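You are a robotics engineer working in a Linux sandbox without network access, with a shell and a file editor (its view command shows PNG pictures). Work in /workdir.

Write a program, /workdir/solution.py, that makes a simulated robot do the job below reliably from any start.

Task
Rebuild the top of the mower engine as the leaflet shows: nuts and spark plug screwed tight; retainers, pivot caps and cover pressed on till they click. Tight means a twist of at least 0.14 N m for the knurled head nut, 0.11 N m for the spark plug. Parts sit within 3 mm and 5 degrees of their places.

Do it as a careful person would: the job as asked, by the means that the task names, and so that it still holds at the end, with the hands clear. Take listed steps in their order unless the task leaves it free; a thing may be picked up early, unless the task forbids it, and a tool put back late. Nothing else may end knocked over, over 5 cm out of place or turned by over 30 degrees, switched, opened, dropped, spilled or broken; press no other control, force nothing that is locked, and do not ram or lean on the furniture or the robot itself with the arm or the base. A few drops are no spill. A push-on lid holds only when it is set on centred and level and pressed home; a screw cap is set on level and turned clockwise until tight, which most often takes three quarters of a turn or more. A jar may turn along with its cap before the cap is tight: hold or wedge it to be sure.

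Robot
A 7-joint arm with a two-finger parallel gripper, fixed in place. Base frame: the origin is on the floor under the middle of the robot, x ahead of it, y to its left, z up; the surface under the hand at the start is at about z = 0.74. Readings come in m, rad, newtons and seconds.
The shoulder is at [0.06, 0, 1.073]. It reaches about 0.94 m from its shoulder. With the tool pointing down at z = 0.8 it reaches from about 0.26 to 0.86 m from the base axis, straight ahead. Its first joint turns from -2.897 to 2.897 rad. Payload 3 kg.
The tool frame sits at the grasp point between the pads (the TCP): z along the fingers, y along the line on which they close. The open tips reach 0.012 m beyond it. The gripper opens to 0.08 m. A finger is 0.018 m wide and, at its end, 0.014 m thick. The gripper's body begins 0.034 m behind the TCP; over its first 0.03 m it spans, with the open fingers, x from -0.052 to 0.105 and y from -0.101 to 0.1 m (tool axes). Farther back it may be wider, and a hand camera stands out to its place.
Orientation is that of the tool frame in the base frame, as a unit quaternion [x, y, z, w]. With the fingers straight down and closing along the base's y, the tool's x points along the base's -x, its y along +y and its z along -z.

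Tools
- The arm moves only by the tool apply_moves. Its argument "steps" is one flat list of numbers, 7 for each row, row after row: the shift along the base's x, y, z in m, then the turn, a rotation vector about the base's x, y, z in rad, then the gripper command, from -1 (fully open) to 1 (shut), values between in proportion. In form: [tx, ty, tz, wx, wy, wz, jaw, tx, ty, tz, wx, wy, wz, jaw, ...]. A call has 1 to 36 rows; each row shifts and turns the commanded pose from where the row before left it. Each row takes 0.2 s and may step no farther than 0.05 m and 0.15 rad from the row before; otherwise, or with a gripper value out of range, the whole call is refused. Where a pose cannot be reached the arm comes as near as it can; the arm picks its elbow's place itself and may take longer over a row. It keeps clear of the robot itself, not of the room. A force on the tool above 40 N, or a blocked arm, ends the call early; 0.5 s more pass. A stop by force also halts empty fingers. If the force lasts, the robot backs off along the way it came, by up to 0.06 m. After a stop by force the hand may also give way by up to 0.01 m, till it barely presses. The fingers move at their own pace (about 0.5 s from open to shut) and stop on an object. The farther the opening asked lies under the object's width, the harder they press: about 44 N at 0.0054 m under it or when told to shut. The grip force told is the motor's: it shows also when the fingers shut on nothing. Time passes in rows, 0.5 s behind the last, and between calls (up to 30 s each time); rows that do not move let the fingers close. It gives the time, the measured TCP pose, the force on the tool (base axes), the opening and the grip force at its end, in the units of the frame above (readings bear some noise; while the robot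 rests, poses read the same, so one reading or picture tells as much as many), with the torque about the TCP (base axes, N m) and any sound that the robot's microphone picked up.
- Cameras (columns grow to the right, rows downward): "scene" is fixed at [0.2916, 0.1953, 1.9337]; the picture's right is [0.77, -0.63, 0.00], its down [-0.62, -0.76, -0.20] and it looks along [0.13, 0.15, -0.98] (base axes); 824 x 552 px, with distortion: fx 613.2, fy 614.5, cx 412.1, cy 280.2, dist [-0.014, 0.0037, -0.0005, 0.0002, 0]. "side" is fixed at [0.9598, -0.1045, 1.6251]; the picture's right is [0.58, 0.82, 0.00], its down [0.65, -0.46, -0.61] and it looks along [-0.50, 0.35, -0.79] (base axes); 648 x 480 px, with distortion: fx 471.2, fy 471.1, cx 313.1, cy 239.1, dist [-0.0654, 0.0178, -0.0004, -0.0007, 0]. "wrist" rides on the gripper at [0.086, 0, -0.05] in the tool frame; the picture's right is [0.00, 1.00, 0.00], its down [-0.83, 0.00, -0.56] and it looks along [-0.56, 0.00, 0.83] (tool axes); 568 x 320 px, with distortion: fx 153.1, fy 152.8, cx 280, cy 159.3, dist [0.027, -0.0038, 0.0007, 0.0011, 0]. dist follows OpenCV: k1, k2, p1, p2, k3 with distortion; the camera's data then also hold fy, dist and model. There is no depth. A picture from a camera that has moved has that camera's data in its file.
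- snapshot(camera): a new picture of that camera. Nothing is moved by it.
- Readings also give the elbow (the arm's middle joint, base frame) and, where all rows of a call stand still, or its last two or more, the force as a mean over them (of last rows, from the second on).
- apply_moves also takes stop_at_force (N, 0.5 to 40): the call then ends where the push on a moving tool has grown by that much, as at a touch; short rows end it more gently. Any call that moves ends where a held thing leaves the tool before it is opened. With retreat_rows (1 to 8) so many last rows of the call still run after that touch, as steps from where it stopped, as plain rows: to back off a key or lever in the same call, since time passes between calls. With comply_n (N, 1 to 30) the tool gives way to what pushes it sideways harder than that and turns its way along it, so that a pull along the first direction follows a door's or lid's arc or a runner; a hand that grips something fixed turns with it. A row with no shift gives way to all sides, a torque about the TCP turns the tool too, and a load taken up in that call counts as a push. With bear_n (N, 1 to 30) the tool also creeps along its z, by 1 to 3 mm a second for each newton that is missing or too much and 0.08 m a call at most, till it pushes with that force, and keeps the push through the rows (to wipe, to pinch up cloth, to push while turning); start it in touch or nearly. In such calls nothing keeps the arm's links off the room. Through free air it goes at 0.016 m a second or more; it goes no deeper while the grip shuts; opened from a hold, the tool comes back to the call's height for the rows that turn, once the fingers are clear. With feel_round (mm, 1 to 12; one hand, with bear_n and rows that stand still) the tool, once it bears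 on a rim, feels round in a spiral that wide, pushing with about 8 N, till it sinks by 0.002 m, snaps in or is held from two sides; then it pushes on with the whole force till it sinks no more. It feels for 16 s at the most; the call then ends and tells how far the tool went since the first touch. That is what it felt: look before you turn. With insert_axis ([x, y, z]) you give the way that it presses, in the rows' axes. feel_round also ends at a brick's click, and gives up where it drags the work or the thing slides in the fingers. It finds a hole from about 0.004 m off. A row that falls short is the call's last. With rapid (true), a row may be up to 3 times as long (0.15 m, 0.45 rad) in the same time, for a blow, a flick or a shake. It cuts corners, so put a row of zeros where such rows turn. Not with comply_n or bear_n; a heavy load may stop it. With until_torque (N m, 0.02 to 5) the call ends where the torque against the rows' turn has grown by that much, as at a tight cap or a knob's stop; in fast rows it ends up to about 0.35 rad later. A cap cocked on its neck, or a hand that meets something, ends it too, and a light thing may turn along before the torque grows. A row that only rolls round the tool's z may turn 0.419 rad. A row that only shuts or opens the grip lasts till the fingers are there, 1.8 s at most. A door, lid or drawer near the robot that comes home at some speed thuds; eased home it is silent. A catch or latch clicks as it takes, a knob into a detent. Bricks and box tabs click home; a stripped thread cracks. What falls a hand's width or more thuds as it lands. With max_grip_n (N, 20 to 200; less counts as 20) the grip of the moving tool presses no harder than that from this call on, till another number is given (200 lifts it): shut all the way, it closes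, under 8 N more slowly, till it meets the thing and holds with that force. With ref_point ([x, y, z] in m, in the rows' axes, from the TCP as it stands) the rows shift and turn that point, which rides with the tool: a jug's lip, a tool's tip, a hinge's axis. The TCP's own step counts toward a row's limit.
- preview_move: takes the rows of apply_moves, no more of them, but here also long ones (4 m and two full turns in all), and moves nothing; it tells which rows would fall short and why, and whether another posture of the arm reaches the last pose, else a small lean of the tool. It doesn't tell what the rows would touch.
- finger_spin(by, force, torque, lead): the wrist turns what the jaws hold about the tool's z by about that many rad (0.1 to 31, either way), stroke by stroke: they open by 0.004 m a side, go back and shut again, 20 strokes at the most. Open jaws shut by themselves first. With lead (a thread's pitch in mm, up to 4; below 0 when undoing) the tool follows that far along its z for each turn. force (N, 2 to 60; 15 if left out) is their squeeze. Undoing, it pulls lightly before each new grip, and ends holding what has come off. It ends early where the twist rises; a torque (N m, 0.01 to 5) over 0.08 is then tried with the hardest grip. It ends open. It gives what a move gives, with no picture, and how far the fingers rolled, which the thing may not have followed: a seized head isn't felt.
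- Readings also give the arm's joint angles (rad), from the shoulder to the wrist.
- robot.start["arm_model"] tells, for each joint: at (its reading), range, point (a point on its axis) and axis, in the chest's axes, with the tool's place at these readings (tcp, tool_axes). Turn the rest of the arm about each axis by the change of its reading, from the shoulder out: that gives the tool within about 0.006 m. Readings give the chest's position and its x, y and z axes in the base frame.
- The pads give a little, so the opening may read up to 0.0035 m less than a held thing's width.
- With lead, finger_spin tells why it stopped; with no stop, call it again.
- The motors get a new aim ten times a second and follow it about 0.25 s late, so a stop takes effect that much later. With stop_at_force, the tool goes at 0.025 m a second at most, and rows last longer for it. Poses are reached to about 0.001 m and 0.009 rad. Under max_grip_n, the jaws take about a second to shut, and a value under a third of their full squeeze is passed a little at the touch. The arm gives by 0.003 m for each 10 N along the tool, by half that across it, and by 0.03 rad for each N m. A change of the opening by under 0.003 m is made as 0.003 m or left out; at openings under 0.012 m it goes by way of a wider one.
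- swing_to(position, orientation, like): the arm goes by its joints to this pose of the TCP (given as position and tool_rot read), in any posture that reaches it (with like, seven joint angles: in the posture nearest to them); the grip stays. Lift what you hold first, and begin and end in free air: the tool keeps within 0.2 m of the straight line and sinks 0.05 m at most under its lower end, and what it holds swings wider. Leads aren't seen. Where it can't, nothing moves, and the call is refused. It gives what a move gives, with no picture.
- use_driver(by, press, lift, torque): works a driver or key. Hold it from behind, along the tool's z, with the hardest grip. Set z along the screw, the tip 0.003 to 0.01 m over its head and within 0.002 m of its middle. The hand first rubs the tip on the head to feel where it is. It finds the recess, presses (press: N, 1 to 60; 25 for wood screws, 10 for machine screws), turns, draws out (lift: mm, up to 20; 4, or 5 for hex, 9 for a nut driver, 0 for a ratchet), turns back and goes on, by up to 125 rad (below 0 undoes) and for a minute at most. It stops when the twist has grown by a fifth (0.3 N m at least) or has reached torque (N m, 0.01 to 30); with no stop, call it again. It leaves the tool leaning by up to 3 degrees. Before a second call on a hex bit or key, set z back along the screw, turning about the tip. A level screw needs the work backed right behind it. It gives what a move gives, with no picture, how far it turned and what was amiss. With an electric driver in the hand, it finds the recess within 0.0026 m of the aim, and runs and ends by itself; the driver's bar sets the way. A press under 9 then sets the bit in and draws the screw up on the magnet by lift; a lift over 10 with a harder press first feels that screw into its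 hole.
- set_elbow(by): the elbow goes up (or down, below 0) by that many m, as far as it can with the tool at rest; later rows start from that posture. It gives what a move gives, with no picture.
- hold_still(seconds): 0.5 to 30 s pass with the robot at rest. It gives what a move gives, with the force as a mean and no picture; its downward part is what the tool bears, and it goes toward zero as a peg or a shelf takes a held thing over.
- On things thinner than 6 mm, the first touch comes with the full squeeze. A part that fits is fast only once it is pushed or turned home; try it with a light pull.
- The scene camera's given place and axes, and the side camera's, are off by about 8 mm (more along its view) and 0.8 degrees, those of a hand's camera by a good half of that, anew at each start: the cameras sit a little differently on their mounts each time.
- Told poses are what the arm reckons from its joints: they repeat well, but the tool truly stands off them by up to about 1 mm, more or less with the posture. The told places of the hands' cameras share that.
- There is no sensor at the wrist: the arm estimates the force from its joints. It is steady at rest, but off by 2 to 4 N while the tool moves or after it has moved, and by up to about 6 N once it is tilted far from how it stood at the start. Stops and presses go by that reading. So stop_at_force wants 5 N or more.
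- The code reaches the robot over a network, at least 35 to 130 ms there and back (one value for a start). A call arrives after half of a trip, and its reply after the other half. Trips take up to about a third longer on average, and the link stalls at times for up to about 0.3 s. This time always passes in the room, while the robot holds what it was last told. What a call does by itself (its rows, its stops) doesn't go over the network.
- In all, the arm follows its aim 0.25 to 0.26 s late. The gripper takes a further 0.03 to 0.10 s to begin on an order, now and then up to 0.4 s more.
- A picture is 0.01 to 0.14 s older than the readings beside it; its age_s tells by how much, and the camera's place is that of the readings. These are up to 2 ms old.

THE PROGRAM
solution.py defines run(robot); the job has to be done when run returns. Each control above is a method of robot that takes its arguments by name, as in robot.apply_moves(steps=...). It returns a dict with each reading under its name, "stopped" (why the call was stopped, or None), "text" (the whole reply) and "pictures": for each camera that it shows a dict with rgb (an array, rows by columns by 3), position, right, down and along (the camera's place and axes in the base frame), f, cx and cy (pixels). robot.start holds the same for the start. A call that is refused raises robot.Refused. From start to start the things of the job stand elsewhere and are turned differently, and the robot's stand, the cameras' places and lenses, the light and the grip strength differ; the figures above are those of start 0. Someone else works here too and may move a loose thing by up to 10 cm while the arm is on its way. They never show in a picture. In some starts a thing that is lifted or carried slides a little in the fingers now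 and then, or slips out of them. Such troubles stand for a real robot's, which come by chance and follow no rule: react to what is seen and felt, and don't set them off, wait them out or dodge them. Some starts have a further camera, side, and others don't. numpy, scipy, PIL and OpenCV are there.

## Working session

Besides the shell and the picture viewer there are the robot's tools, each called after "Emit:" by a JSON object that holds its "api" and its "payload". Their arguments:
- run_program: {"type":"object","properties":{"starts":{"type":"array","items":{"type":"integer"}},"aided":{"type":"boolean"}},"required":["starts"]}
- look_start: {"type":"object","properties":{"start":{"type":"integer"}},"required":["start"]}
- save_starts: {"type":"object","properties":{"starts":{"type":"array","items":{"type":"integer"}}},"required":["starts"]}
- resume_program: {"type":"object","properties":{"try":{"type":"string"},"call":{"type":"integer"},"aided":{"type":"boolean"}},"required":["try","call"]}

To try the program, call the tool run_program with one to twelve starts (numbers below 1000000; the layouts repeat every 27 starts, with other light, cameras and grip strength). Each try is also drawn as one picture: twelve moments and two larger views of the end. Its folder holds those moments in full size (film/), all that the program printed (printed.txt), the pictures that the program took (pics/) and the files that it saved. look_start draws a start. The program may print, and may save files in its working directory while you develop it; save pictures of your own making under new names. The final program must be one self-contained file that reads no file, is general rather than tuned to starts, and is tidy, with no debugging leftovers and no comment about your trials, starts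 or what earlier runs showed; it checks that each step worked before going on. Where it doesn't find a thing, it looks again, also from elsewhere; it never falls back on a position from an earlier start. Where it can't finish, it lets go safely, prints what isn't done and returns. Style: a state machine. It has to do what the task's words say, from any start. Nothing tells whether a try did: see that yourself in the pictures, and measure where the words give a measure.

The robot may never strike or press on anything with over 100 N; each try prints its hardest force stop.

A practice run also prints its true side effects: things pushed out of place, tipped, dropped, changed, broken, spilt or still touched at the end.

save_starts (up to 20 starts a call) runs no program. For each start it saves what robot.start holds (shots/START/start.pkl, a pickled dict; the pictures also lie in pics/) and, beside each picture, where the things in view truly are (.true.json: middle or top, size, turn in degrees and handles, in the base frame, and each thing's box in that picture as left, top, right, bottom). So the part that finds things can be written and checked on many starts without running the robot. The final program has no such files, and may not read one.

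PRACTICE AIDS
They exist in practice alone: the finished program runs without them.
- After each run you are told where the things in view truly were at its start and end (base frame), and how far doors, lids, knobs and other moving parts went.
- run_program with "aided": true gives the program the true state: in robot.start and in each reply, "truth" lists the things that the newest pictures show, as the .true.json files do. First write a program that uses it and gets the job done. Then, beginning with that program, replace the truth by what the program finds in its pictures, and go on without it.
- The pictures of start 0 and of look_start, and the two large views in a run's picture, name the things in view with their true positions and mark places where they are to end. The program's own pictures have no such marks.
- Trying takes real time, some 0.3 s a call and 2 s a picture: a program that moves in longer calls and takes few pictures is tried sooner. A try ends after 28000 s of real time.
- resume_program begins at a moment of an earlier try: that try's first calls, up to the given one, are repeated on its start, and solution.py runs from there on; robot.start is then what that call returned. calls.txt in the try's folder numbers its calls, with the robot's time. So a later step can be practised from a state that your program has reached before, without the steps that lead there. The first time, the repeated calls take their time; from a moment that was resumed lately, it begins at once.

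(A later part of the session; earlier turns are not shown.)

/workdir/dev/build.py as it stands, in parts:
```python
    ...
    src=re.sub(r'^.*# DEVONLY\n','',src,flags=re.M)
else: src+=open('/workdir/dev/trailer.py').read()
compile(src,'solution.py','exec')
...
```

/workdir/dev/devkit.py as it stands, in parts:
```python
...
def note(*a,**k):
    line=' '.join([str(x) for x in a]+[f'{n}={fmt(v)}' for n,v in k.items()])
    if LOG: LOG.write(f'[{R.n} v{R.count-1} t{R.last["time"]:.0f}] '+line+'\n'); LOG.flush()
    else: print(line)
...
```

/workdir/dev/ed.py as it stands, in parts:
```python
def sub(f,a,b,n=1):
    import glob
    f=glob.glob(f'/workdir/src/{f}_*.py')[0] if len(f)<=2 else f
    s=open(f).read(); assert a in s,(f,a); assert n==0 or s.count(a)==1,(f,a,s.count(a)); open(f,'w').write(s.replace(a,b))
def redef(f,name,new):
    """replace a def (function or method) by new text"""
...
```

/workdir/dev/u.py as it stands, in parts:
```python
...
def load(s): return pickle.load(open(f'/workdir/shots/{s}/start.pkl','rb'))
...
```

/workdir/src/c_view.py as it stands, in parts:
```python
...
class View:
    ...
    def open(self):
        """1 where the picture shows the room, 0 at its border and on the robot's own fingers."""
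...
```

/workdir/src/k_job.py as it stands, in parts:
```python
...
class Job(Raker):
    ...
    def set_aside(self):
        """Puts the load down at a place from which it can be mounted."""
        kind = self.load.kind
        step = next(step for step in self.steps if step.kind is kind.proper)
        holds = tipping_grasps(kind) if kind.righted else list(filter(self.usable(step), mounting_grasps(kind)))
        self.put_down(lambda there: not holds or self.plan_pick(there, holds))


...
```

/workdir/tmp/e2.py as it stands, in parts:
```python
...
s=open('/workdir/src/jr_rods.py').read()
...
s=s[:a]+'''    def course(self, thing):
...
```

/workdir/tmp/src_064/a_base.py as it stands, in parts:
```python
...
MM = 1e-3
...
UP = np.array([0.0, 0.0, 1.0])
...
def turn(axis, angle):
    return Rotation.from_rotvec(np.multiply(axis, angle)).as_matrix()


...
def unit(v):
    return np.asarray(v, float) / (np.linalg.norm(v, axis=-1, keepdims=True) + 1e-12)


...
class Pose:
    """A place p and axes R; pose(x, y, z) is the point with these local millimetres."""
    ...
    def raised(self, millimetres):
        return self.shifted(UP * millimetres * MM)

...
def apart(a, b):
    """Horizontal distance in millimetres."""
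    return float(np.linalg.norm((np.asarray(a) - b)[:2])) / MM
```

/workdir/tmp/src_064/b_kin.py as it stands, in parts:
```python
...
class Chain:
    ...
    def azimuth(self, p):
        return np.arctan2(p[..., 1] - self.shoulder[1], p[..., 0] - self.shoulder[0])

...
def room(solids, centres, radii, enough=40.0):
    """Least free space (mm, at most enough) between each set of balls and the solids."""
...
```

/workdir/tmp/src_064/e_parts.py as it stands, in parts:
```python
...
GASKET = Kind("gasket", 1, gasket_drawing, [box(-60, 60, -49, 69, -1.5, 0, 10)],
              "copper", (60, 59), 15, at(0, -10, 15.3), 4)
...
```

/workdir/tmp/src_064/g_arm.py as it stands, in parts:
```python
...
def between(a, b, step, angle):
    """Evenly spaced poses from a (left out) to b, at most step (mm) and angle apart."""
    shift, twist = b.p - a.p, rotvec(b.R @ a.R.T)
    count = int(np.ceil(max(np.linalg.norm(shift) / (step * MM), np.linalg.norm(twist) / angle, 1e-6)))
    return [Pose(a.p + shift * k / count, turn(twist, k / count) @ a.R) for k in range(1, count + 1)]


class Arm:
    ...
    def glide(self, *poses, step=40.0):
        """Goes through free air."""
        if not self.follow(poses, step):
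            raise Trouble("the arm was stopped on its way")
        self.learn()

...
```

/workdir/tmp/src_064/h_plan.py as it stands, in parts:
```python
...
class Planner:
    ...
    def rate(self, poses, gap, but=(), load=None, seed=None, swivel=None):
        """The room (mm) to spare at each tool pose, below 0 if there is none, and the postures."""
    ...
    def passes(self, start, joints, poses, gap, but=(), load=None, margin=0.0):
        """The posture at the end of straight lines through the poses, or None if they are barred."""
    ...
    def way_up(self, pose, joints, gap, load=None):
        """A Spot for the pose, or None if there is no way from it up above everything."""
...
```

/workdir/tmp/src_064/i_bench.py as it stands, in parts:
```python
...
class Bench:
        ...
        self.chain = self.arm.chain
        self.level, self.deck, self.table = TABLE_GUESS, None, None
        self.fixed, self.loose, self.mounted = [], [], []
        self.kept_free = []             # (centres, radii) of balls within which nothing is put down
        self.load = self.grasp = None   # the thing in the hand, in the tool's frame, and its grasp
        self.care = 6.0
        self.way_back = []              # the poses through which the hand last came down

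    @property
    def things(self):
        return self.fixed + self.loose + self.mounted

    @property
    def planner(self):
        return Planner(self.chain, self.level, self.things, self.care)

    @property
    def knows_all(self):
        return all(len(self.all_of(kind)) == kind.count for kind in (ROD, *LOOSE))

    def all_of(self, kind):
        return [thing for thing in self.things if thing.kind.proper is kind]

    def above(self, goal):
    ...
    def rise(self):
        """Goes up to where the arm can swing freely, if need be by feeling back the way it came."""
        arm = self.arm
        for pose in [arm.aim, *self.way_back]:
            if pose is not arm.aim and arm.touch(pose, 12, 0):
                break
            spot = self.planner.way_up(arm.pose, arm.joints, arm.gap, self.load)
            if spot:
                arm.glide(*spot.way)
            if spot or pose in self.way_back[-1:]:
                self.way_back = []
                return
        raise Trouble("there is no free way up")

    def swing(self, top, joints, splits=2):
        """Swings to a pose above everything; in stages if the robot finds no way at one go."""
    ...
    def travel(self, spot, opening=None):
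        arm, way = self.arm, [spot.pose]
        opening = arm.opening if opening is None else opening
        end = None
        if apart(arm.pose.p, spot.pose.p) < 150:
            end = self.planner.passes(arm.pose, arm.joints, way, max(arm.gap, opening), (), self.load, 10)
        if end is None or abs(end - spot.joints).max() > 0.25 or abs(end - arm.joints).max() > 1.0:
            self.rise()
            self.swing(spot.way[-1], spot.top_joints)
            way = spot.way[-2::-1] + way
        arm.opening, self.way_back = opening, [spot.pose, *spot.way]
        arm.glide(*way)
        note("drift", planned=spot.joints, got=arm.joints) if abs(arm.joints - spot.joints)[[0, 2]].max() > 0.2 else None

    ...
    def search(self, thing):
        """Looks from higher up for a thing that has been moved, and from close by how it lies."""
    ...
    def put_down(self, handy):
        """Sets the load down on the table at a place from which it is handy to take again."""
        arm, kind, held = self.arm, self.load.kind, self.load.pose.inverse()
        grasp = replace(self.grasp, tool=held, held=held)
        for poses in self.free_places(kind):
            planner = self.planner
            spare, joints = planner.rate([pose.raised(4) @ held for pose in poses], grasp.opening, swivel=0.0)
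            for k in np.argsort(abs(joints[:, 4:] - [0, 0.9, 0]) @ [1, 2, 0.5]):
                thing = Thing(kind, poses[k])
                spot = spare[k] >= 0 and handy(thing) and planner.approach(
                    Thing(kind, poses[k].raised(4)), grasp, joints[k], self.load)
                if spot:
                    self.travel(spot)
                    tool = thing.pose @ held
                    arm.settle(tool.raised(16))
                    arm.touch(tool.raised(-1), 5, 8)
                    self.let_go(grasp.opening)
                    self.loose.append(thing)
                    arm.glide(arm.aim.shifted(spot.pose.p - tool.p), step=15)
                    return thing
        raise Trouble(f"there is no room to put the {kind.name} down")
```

```bash
cd /workdir; cat > tmp/sw.py <<'E'
import glob,re,sys,os
import numpy as np
rows=[]
for d in sorted(glob.glob('/workdir/runs/061*'))[:6]:
    L=[l for l in open(d+'/trace.txt')]
    g=lambda l,k:np.array(eval(re.search(r' %s(\[.*?\])'%k,l)[1])); t=lambda l:float(re.search(r' t([\d.]+) p',l)[1])
    for a,b in zip(L,L[1:]):
        if b.split()[1]=='swing_to' and int(b.split()[0])==int(a.split()[0])+1:
            rows.append((t(b)-t(a),abs(g(b,'q')-g(a,'q'))[:6].max(),abs(g(b,'q')-g(a,'q'))[6],np.linalg.norm(g(b,'p')-g(a,'p')),float(re.search(r' g([\d.]+) ([\d.]+)',a)[2])))
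R=np.array(rows); R=R[R[:,4]>10]
for r in R[np.argsort(R[:,3])][::4]: print('T=%.1f dq=%.2f dq7=%.2f d=%.0f'%(r[0],r[1],r[2],r[3]*1e3))
E
python tmp/sw.py; cat src/b_kin.py
```

```text
T=1.1 dq=0.22 dq7=0.06 d=64
T=5.1 dq=0.29 dq7=3.20 d=109
T=5.0 dq=1.56 dq7=3.13 d=122
T=2.8 dq=0.79 dq7=1.52 d=128
T=2.3 dq=0.31 dq7=1.22 d=147
T=1.8 dq=0.38 dq7=0.75 d=175
T=1.2 dq=0.17 dq7=0.02 d=183
T=4.9 dq=1.49 dq7=3.15 d=191
T=2.0 dq=0.88 dq7=0.17 d=197
T=3.4 dq=1.96 dq7=0.39 d=199
T=1.5 dq=0.45 dq7=0.01 d=204
T=1.9 dq=0.21 dq7=0.03 d=207
T=2.2 dq=1.02 dq7=0.25 d=211
T=2.2 dq=0.46 dq7=0.46 d=215
T=3.3 dq=1.85 dq7=0.30 d=227
T=2.9 dq=0.95 dq7=1.57 d=236
T=2.4 dq=0.48 dq7=0.43 d=241
T=2.1 dq=0.94 dq7=0.07 d=251
T=2.0 dq=0.58 dq7=0.70 d=253
T=2.1 dq=0.41 dq7=1.01 d=261
T=3.7 dq=0.43 dq7=2.21 d=267
T=1.7 dq=0.59 dq7=0.70 d=274
T=2.7 dq=0.60 dq7=0.53 d=281
T=1.7 dq=0.30 dq7=0.27 d=285
T=4.1 dq=0.53 dq7=2.50 d=299
T=2.1 dq=0.80 dq7=0.46 d=320
T=2.1 dq=0.82 dq7=0.14 d=322
T=2.3 dq=0.66 dq7=1.15 d=336
T=3.4 dq=0.60 dq7=1.94 d=345
T=1.9 dq=0.73 dq7=0.55 d=354
T=5.1 dq=1.63 dq7=3.17 d=358
T=2.5 dq=0.39 dq7=0.74 d=372
T=2.1 dq=0.81 dq7=0.67 d=383
T=2.8 dq=0.50 dq7=1.51 d=386
T=3.6 dq=0.87 dq7=2.08 d=403
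T=2.1 dq=0.86 dq7=0.96 d=411
T=3.1 dq=0.86 dq7=1.65 d=430
T=3.9 dq=0.68 dq7=2.17 d=439
T=3.0 dq=0.65 dq7=1.68 d=447
T=3.8 dq=0.71 dq7=2.24 d=459
T=5.0 dq=0.93 dq7=3.14 d=466
T=2.8 dq=0.83 dq7=1.47 d=478
T=4.8 dq=0.74 dq7=2.97 d=503
T=2.6 dq=0.97 dq7=0.19 d=533
T=5.1 dq=0.79 dq7=3.25 d=572
T=2.5 dq=1.07 dq7=0.37 d=719
# ------------------------------------------------------------------------------------------------
# The arm's shape and its joints
# ------------------------------------------------------------------------------------------------

def lattice(xs, ys, zs, radius):
    return np.array([(x, y, z, radius) for x in xs for y in ys for z in zs], float)


# Balls (x, y, z, radius) in the tool frame. FINGER is the +y finger with the jaws shut.
FINGER = np.vstack([lattice((-9, 0, 9), (0, 7, 14), (12,), 0)]
                   + [lattice((-4.5, 4.5), (4.5, thick - 4.5), (z,), 4.6) for z, thick in
                      ((7, 14), (1, 14.5), (-5, 16), (-12, 19), (-19, 22), (-26, 25), (-32, 27))])
HAND = np.vstack([lattice(np.linspace(-22, 22, 5), np.linspace(-100, 100, 21), (-35,), 1),
                  lattice((-14, 14), np.linspace(-88, 88, 9), (-52, -76), 16),
                  lattice((0,), np.linspace(-70, 70, 7), (-98,), 33),
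                  lattice((-42,), (-12, 0, 12), (-50, -65, -80), 12),
                  lattice((-52,), (-22, 0, 22), (-40,), 0),
                  lattice((93,), (0,), (-61,), 24), lattice((45, 70), (-8, 8), (-72, -95), 20),
                  lattice((0,), (0,), (-140, -175, -210, -245), 49)])
# Balls along the forearm (toward the wrist, along the wrist's hinge, radius) from the wrist.
FOREARM = np.array([(-384, 0, 62), (-340, 0, 60), (-300, 0, 58), (-260, 0, 58), (-220, 8, 56),
                    (-185, 35, 46), (-150, 68, 38), (-115, 82, 38), (-80, 86, 40), (-45, 84, 46),
                    (0, 74, 56), (0, 35, 52), (0, -5, 54)], float)


def hand_balls(gap, care):
    """The hand's balls at this opening, each swollen by the room that it wants around it."""
    finger = FINGER + [0, gap / 2, 0, 1.5]
    return np.vstack([finger, finger * [1, -1, 1, 1], HAND + [0, 0, 0, care]])


class Chain:
    """Forward and inverse kinematics from the robot's own description, for many poses at once."""

    JOINT_ROOM = np.array([0.1, 0.1, 0.1, 0.1, 0.1, 0.1, 0.2])
    MOST_EFFORT = 5000      # solutions that a search for one move may ask for

    def __init__(self, start):
        model = start["arm_model"]
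        chest = Pose(start["chest position"], np.transpose(start["chest axes"]))
        self.at = np.array(model["at"])
        self.low, self.high = np.transpose(model["range"])
        self.point = chest.points(np.array(model["point"]) / MM)
        self.axis = unit(np.array(model["axis"]) @ chest.R.T)
        self.tool = chest @ Pose(model["tcp"], Rotation.from_matrix(
            np.transpose(model["tool_axes"])).as_matrix())
        self.shoulder = self.point[1]
        self.effort = 0
        self.cross = np.array([np.cross(np.eye(3), a) for a in self.axis])

    def azimuth(self, p):
        return np.arctan2(p[..., 1] - self.shoulder[1], p[..., 0] - self.shoulder[0])

    def radius(self, p):
        return np.linalg.norm((p - self.shoulder)[..., :2], axis=-1)

    def forward(self, q):
        """Tool places, tool axes, joint points and joint axes for the postures q."""
        R, t = np.tile(np.eye(3), (len(q), 1, 1)), np.zeros((len(q), 3))
        points, axes = [], []
        for point, axis, K, angle in zip(self.point, self.axis, self.cross, (q - self.at).T):
            points.append(R @ point + t)
            axes.append(R @ axis)
            angle = angle[:, None, None]
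            R = R @ (np.eye(3) + np.sin(angle) * K + (1 - np.cos(angle)) * (K @ K))
            t = points[-1] - R @ point
        return R @ self.tool.p + t, R @ self.tool.R, np.stack(points, 1), np.stack(axes, 1)

    def guess(self, p, R):
        """A plain elbow-up posture near each pose, with the last joint inside its range."""
        azimuth = self.azimuth(p - 0.2 * R[:, :, 2])
        q = np.tile([0.0, 0.4, 0.0, 1.8, 0.0, 0.94, 0.0], (len(p), 1))
        q[:, 0] = azimuth
        ahead = self.forward(q)[1]
        roll = np.arctan2(np.sum(R[:, :, 0] * ahead[:, :, 1] - R[:, :, 1] * ahead[:, :, 0], 1),
                          np.sum(R[:, :, 0] * ahead[:, :, 0] + R[:, :, 1] * ahead[:, :, 1], 1))
        middle = (self.low[6] + self.high[6]) / 2
        q[:, 6] = middle + wrap(roll - middle)
        return q

    def solve(self, poses, swivel=None, seed=None):
        """Postures for these poses, and which are good; swivel leans the elbow's hinge."""
        self.effort += 1
        if self.effort % self.MOST_EFFORT == 0:
            raise Trouble("no way for the arm was found")
        p, R = np.array([pose.p for pose in poses]), np.array([pose.R for pose in poses])
        q = self.guess(p, R) if seed is None else seed
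        if swivel is None:
            swivel = self.forward(q)[3][:, 3, 2]
        for _ in range(40):
            at, axes_now, points, axes = self.forward(q)
            error = np.c_[p - at, 0.3 * rotvec(R @ axes_now.transpose(0, 2, 1)),
                          0.1 * (swivel - axes[:, 3, 2])]
            if abs(error).max() < 2e-5:
                break
            lean = np.cross(axes, axes[:, 3:4])[:, :, 2:] * (np.arange(7) < 3)[:, None]
            J = np.concatenate([np.cross(axes, at[:, None] - points), 0.3 * axes, 0.1 * lean], 2)
            step = np.linalg.solve(J @ J.transpose(0, 2, 1) + 1e-4 * np.eye(7),
                                   J @ error[:, :, None])[:, :, 0]
            step /= np.maximum(1, abs(step).max(1, keepdims=True) / 0.4)
            q = np.clip(q + step, self.low + self.JOINT_ROOM, self.high - self.JOINT_ROOM)
        return q, (abs(error[:, :6]).max(1) < 5e-4) & (q[:, 3] > 0.62)

    def arm_balls(self, q):
        """Centres (posture, ball, 3) and radii of balls that cover the forearm and the wrist."""
        _, _, points, axes = self.forward(q)
        wrist, along, hinge = points[:, 5, None], axes[:, 4, None], axes[:, 5, None]
        centres = wrist + (FOREARM[:, :1] * along + FOREARM[:, 1:2] * hinge) * MM
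        elbow = points[:, 3, None] + np.array([[-55], [55]]) * axes[:, 3, None] * MM
        return np.concatenate([centres, elbow], 1), np.r_[FOREARM[:, 2], 62, 62]


# ------------------------------------------------------------------------------------------------
# Obstacles
# ------------------------------------------------------------------------------------------------

def box_points(low, high):
    return np.array(list(itertools.product(*zip(low, high))), float)


class Solid:
    """A box between two corners in a pose's frame, swollen sideways by a radius."""

    def __init__(self, pose, low, high, radius=0.0):
        low, high = np.array(low, float), np.array(high, float)
        self.pose = Pose(pose(*(low + high) / 2), pose.R)
        self.half, self.radius = (high - low) / 2, radius
        self.reach = np.linalg.norm(self.half) + radius

    def corners(self):
        half = self.half + [self.radius, self.radius, 0]
        return self.pose.points(box_points(-half, half))

    def distance(self, points):
        """Signed distance in millimetres."""
        d = abs(self.pose.local(points)) - self.half
        side = (np.hypot(np.maximum(d[..., 0], 0), np.maximum(d[..., 1], 0))
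                + np.minimum(np.maximum(d[..., 0], d[..., 1]), 0) - self.radius)
        return (np.hypot(np.maximum(side, 0), np.maximum(d[..., 2], 0))
                + np.minimum(np.maximum(side, d[..., 2]), 0))


def room(solids, centres, radii, enough=40.0):
    """Least free space (mm, at most enough) between each set of balls and the solids."""
    least = np.full(len(centres), enough)
    low, high = centres.min((0, 1)), centres.max((0, 1))
    for solid in solids:
        nearest = np.clip(solid.pose.p, low, high)
        if np.linalg.norm(nearest - solid.pose.p) / MM < solid.reach + radii.max() + enough:
            least = np.minimum(least, (solid.distance(centres) - radii).min(1))
    return least
```

```bash
cd /workdir; cat > tmp/e.py <<'E'
import sys; sys.path.insert(0,'/workdir/dev')
from ed import *
sub('i','''    @property
    def knows_all(self):
''','''    @property
    def pace(self):
        """Millimetres for each row: a load goes slowly, lest it be flung off the table if it slips."""
        return 20.0 if self.load else 40.0

    @property
    def knows_all(self):
''')
sub('i','''                arm.glide(*spot.way)
''','''                arm.glide(*spot.way, step=self.pace)
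''')
redef('i','travel','''    def reaching(self, pose, p):
        """The pose at another place, turned as the arm turns to get there."""
        return Pose(p, turn(UP, self.chain.azimuth(p) - self.chain.azimuth(pose.p)) @ pose.R)

    def carry_low(self, goal):
        """Takes the load toward a point low over the table, as far as there is ample room."""
        arm, planner = self.arm, self.planner
        short = 190 if goal[2] > arm.aim.p[2] + 100 * MM else 0
        for lift in (0, 45):
            start, far = arm.aim.raised(lift), apart(arm.aim.p, goal) - short
            if far < 50:
                return
            end = self.reaching(start, start.p + far * MM * unit((goal - start.p) * [1, 1, 0]))
            path = between(arm.aim, start, 12, 0.1) + between(start, end, 12, 0.1)
            spare, joints = planner.rate(path, arm.gap, (), self.load, arm.joints)
            free = np.flatnonzero(np.minimum.accumulate(spare) > np.clip(spare[0] - 1, 0, 15))
            last = next((k for k in free[:7:-3] if planner.way_up(path[k], joints[k], arm.gap, self.load)), None)
            note("carry", lift=lift, far=far, got=12 * (last or 0))
            if last:
                arm.glide(start, path[last], step=self.pace)

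    def carry_over(self, top, joints):
        """Turns the load where it is and takes it straight to a pose above everything, if it can."""
        arm = self.arm
        turned = self.reaching(top, np.r_[arm.aim.p[:2], max(arm.aim.p[2], top.p[2])])
        posture = self.planner.passes(top, joints, [turned], arm.gap, (), self.load)
        note("over", ok=posture is not None, far=apart(top.p, turned.p))
        if posture is not None:
            self.swing(turned, posture)
            arm.glide(top, step=self.pace)
            note("arrived", off=abs(arm.joints - joints).max())

    def travel(self, spot, opening=None):
        arm, way = self.arm, [spot.pose]
        opening = arm.opening if opening is None else opening
        if self.load and self.load.kind is not GASKET:
            self.carry_low(spot.pose.p)
        end = None
        if apart(arm.pose.p, spot.pose.p) < 150:
            end = self.planner.passes(arm.pose, arm.joints, way, max(arm.gap, opening), (), self.load, 10)
        if end is None or abs(end - spot.joints).max() > 0.25 or abs(end - arm.joints).max() > 1.0:
            self.rise()
            if self.load:
                self.carry_over(spot.way[-1], spot.top_joints)
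            self.swing(spot.way[-1], spot.top_joints)
            way = spot.way[-2::-1] + way
        arm.opening, self.way_back = opening, [spot.pose, *spot.way]
        arm.glide(*way, step=self.pace)
        note("drift", planned=spot.joints, got=arm.joints) if abs(arm.joints - spot.joints)[[0, 2]].max() > 0.2 else None
''')
sub('i','''        arm = self.arm
        if arm.swing(top, joints):
            return
''','''        arm = self.arm
        if abs(arm.joints - joints).max() < 0.1:
            arm.glide(top, step=self.pace)
            return
        if arm.swing(top, joints):
            return
''')
sub('i','''abs(joints[:, 4:] - [0, 0.9, 0]) @ [1, 2, 0.5]''','''abs(joints[:, 4:] - [0, 0.9, np.clip(arm.joints[6], -1.5, 1.5)]) @ [1, 2, 0.5]''')
sub('k','''        self.rise()
        self.care = 6.0
        self.set_aside()
''','''        if self.care < 6:
            self.rise()
        self.care = 6.0
        self.set_aside()
''')
E
python tmp/e.py; python dev/build.py; sed -n '/def swing(self, top/,/def view_from/p' src/i_bench.py
```

```text
2931 lines
    def swing(self, top, joints, splits=2):
        """Swings to a pose above everything; in stages if the robot finds no way at one go."""
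        arm = self.arm
        if abs(arm.joints - joints).max() < 0.1:
            arm.glide(top, step=self.pace)
            return
        if arm.swing(top, joints):
            return
        note("swing refused", a=arm.joints, b=joints)
        if not splits:
            raise Trouble("the arm finds no way to swing")
        middle = (arm.joints + joints)[None] / 2
        p, R, _, _ = self.chain.forward(middle)
        height = max(p[0, 2], top.p[2], arm.pose.p[2]) + 40 * MM
        stage = Pose(np.r_[self.chain.shoulder[:2], height] + 0.6 * heading(self.chain.azimuth(p[0])),
                     pointing(bearing(R[0])))
        self.swing(stage, self.chain.solve([stage], 0.0)[0][0], splits - 1)
        self.swing(top, joints, splits - 1)

    def get_clear(self):
        """Backs the hand out after a trouble; returns the load, as last held, if that is lost."""
        arm, lost = self.arm, None
        if self.load and (arm.dropped or arm.gap < self.grasp.width / 3):
            lost = Thing(self.load.kind, arm.pose @ self.load.pose)
            self.load = self.grasp = None
        if not self.load and (arm.reply["grip_force"] > 3 or arm.opening < arm.gap - 2):
            arm.grip(arm.gap + 8)
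        back = UP if self.load else -arm.pose.R[:, 2]
        arm.touch(arm.pose.shifted(45 * MM * back), 20, 0)
        return lost

    def reaching(self, pose, p):
        """The pose at another place, turned as the arm turns to get there."""
        return Pose(p, turn(UP, self.chain.azimuth(p) - self.chain.azimuth(pose.p)) @ pose.R)

    def carry_low(self, goal):
        """Takes the load toward a point low over the table, as far as there is ample room."""
        arm, planner = self.arm, self.planner
        short = 190 if goal[2] > arm.aim.p[2] + 100 * MM else 0
        for lift in (0, 45):
            start, far = arm.aim.raised(lift), apart(arm.aim.p, goal) - short
            if far < 50:
                return
            end = self.reaching(start, start.p + far * MM * unit((goal - start.p) * [1, 1, 0]))
            path = between(arm.aim, start, 12, 0.1) + between(start, end, 12, 0.1)
            spare, joints = planner.rate(path, arm.gap, (), self.load, arm.joints)
            free = np.flatnonzero(np.minimum.accumulate(spare) > np.clip(spare[0] - 1, 0, 15))
            last = next((k for k in free[:7:-3] if planner.way_up(path[k], joints[k], arm.gap, self.load)), None)
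            note("carry", lift=lift, far=far, got=12 * (last or 0))
            if last:
                arm.glide(start, path[last], step=self.pace)

    def carry_over(self, top, joints):
        """Turns the load where it is and takes it straight to a pose above everything, if it can."""
        arm = self.arm
        turned = self.reaching(top, np.r_[arm.aim.p[:2], max(arm.aim.p[2], top.p[2])])
        posture = self.planner.passes(top, joints, [turned], arm.gap, (), self.load)
        note("over", ok=posture is not None, far=apart(top.p, turned.p))
        if posture is not None:
            self.swing(turned, posture)
            arm.glide(top, step=self.pace)
            note("arrived", off=abs(arm.joints - joints).max())

    def travel(self, spot, opening=None):
        arm, way = self.arm, [spot.pose]
        opening = arm.opening if opening is None else opening
        if self.load and self.load.kind is not GASKET:
            self.carry_low(spot.pose.p)
        end = None
        if apart(arm.pose.p, spot.pose.p) < 150:
            end = self.planner.passes(arm.pose, arm.joints, way, max(arm.gap, opening), (), self.load, 10)
        if end is None or abs(end - spot.joints).max() > 0.25 or abs(end - arm.joints).max() > 1.0:
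            self.rise()
            if self.load:
                self.carry_over(spot.way[-1], spot.top_joints)
            self.swing(spot.way[-1], spot.top_joints)
            way = spot.way[-2::-1] + way
        arm.opening, self.way_back = opening, [spot.pose, *spot.way]
        arm.glide(*way, step=self.pace)
        note("drift", planned=spot.joints, got=arm.joints) if abs(arm.joints - spot.joints)[[0, 2]].max() > 0.2 else None

    def view_from(self, poses):
```

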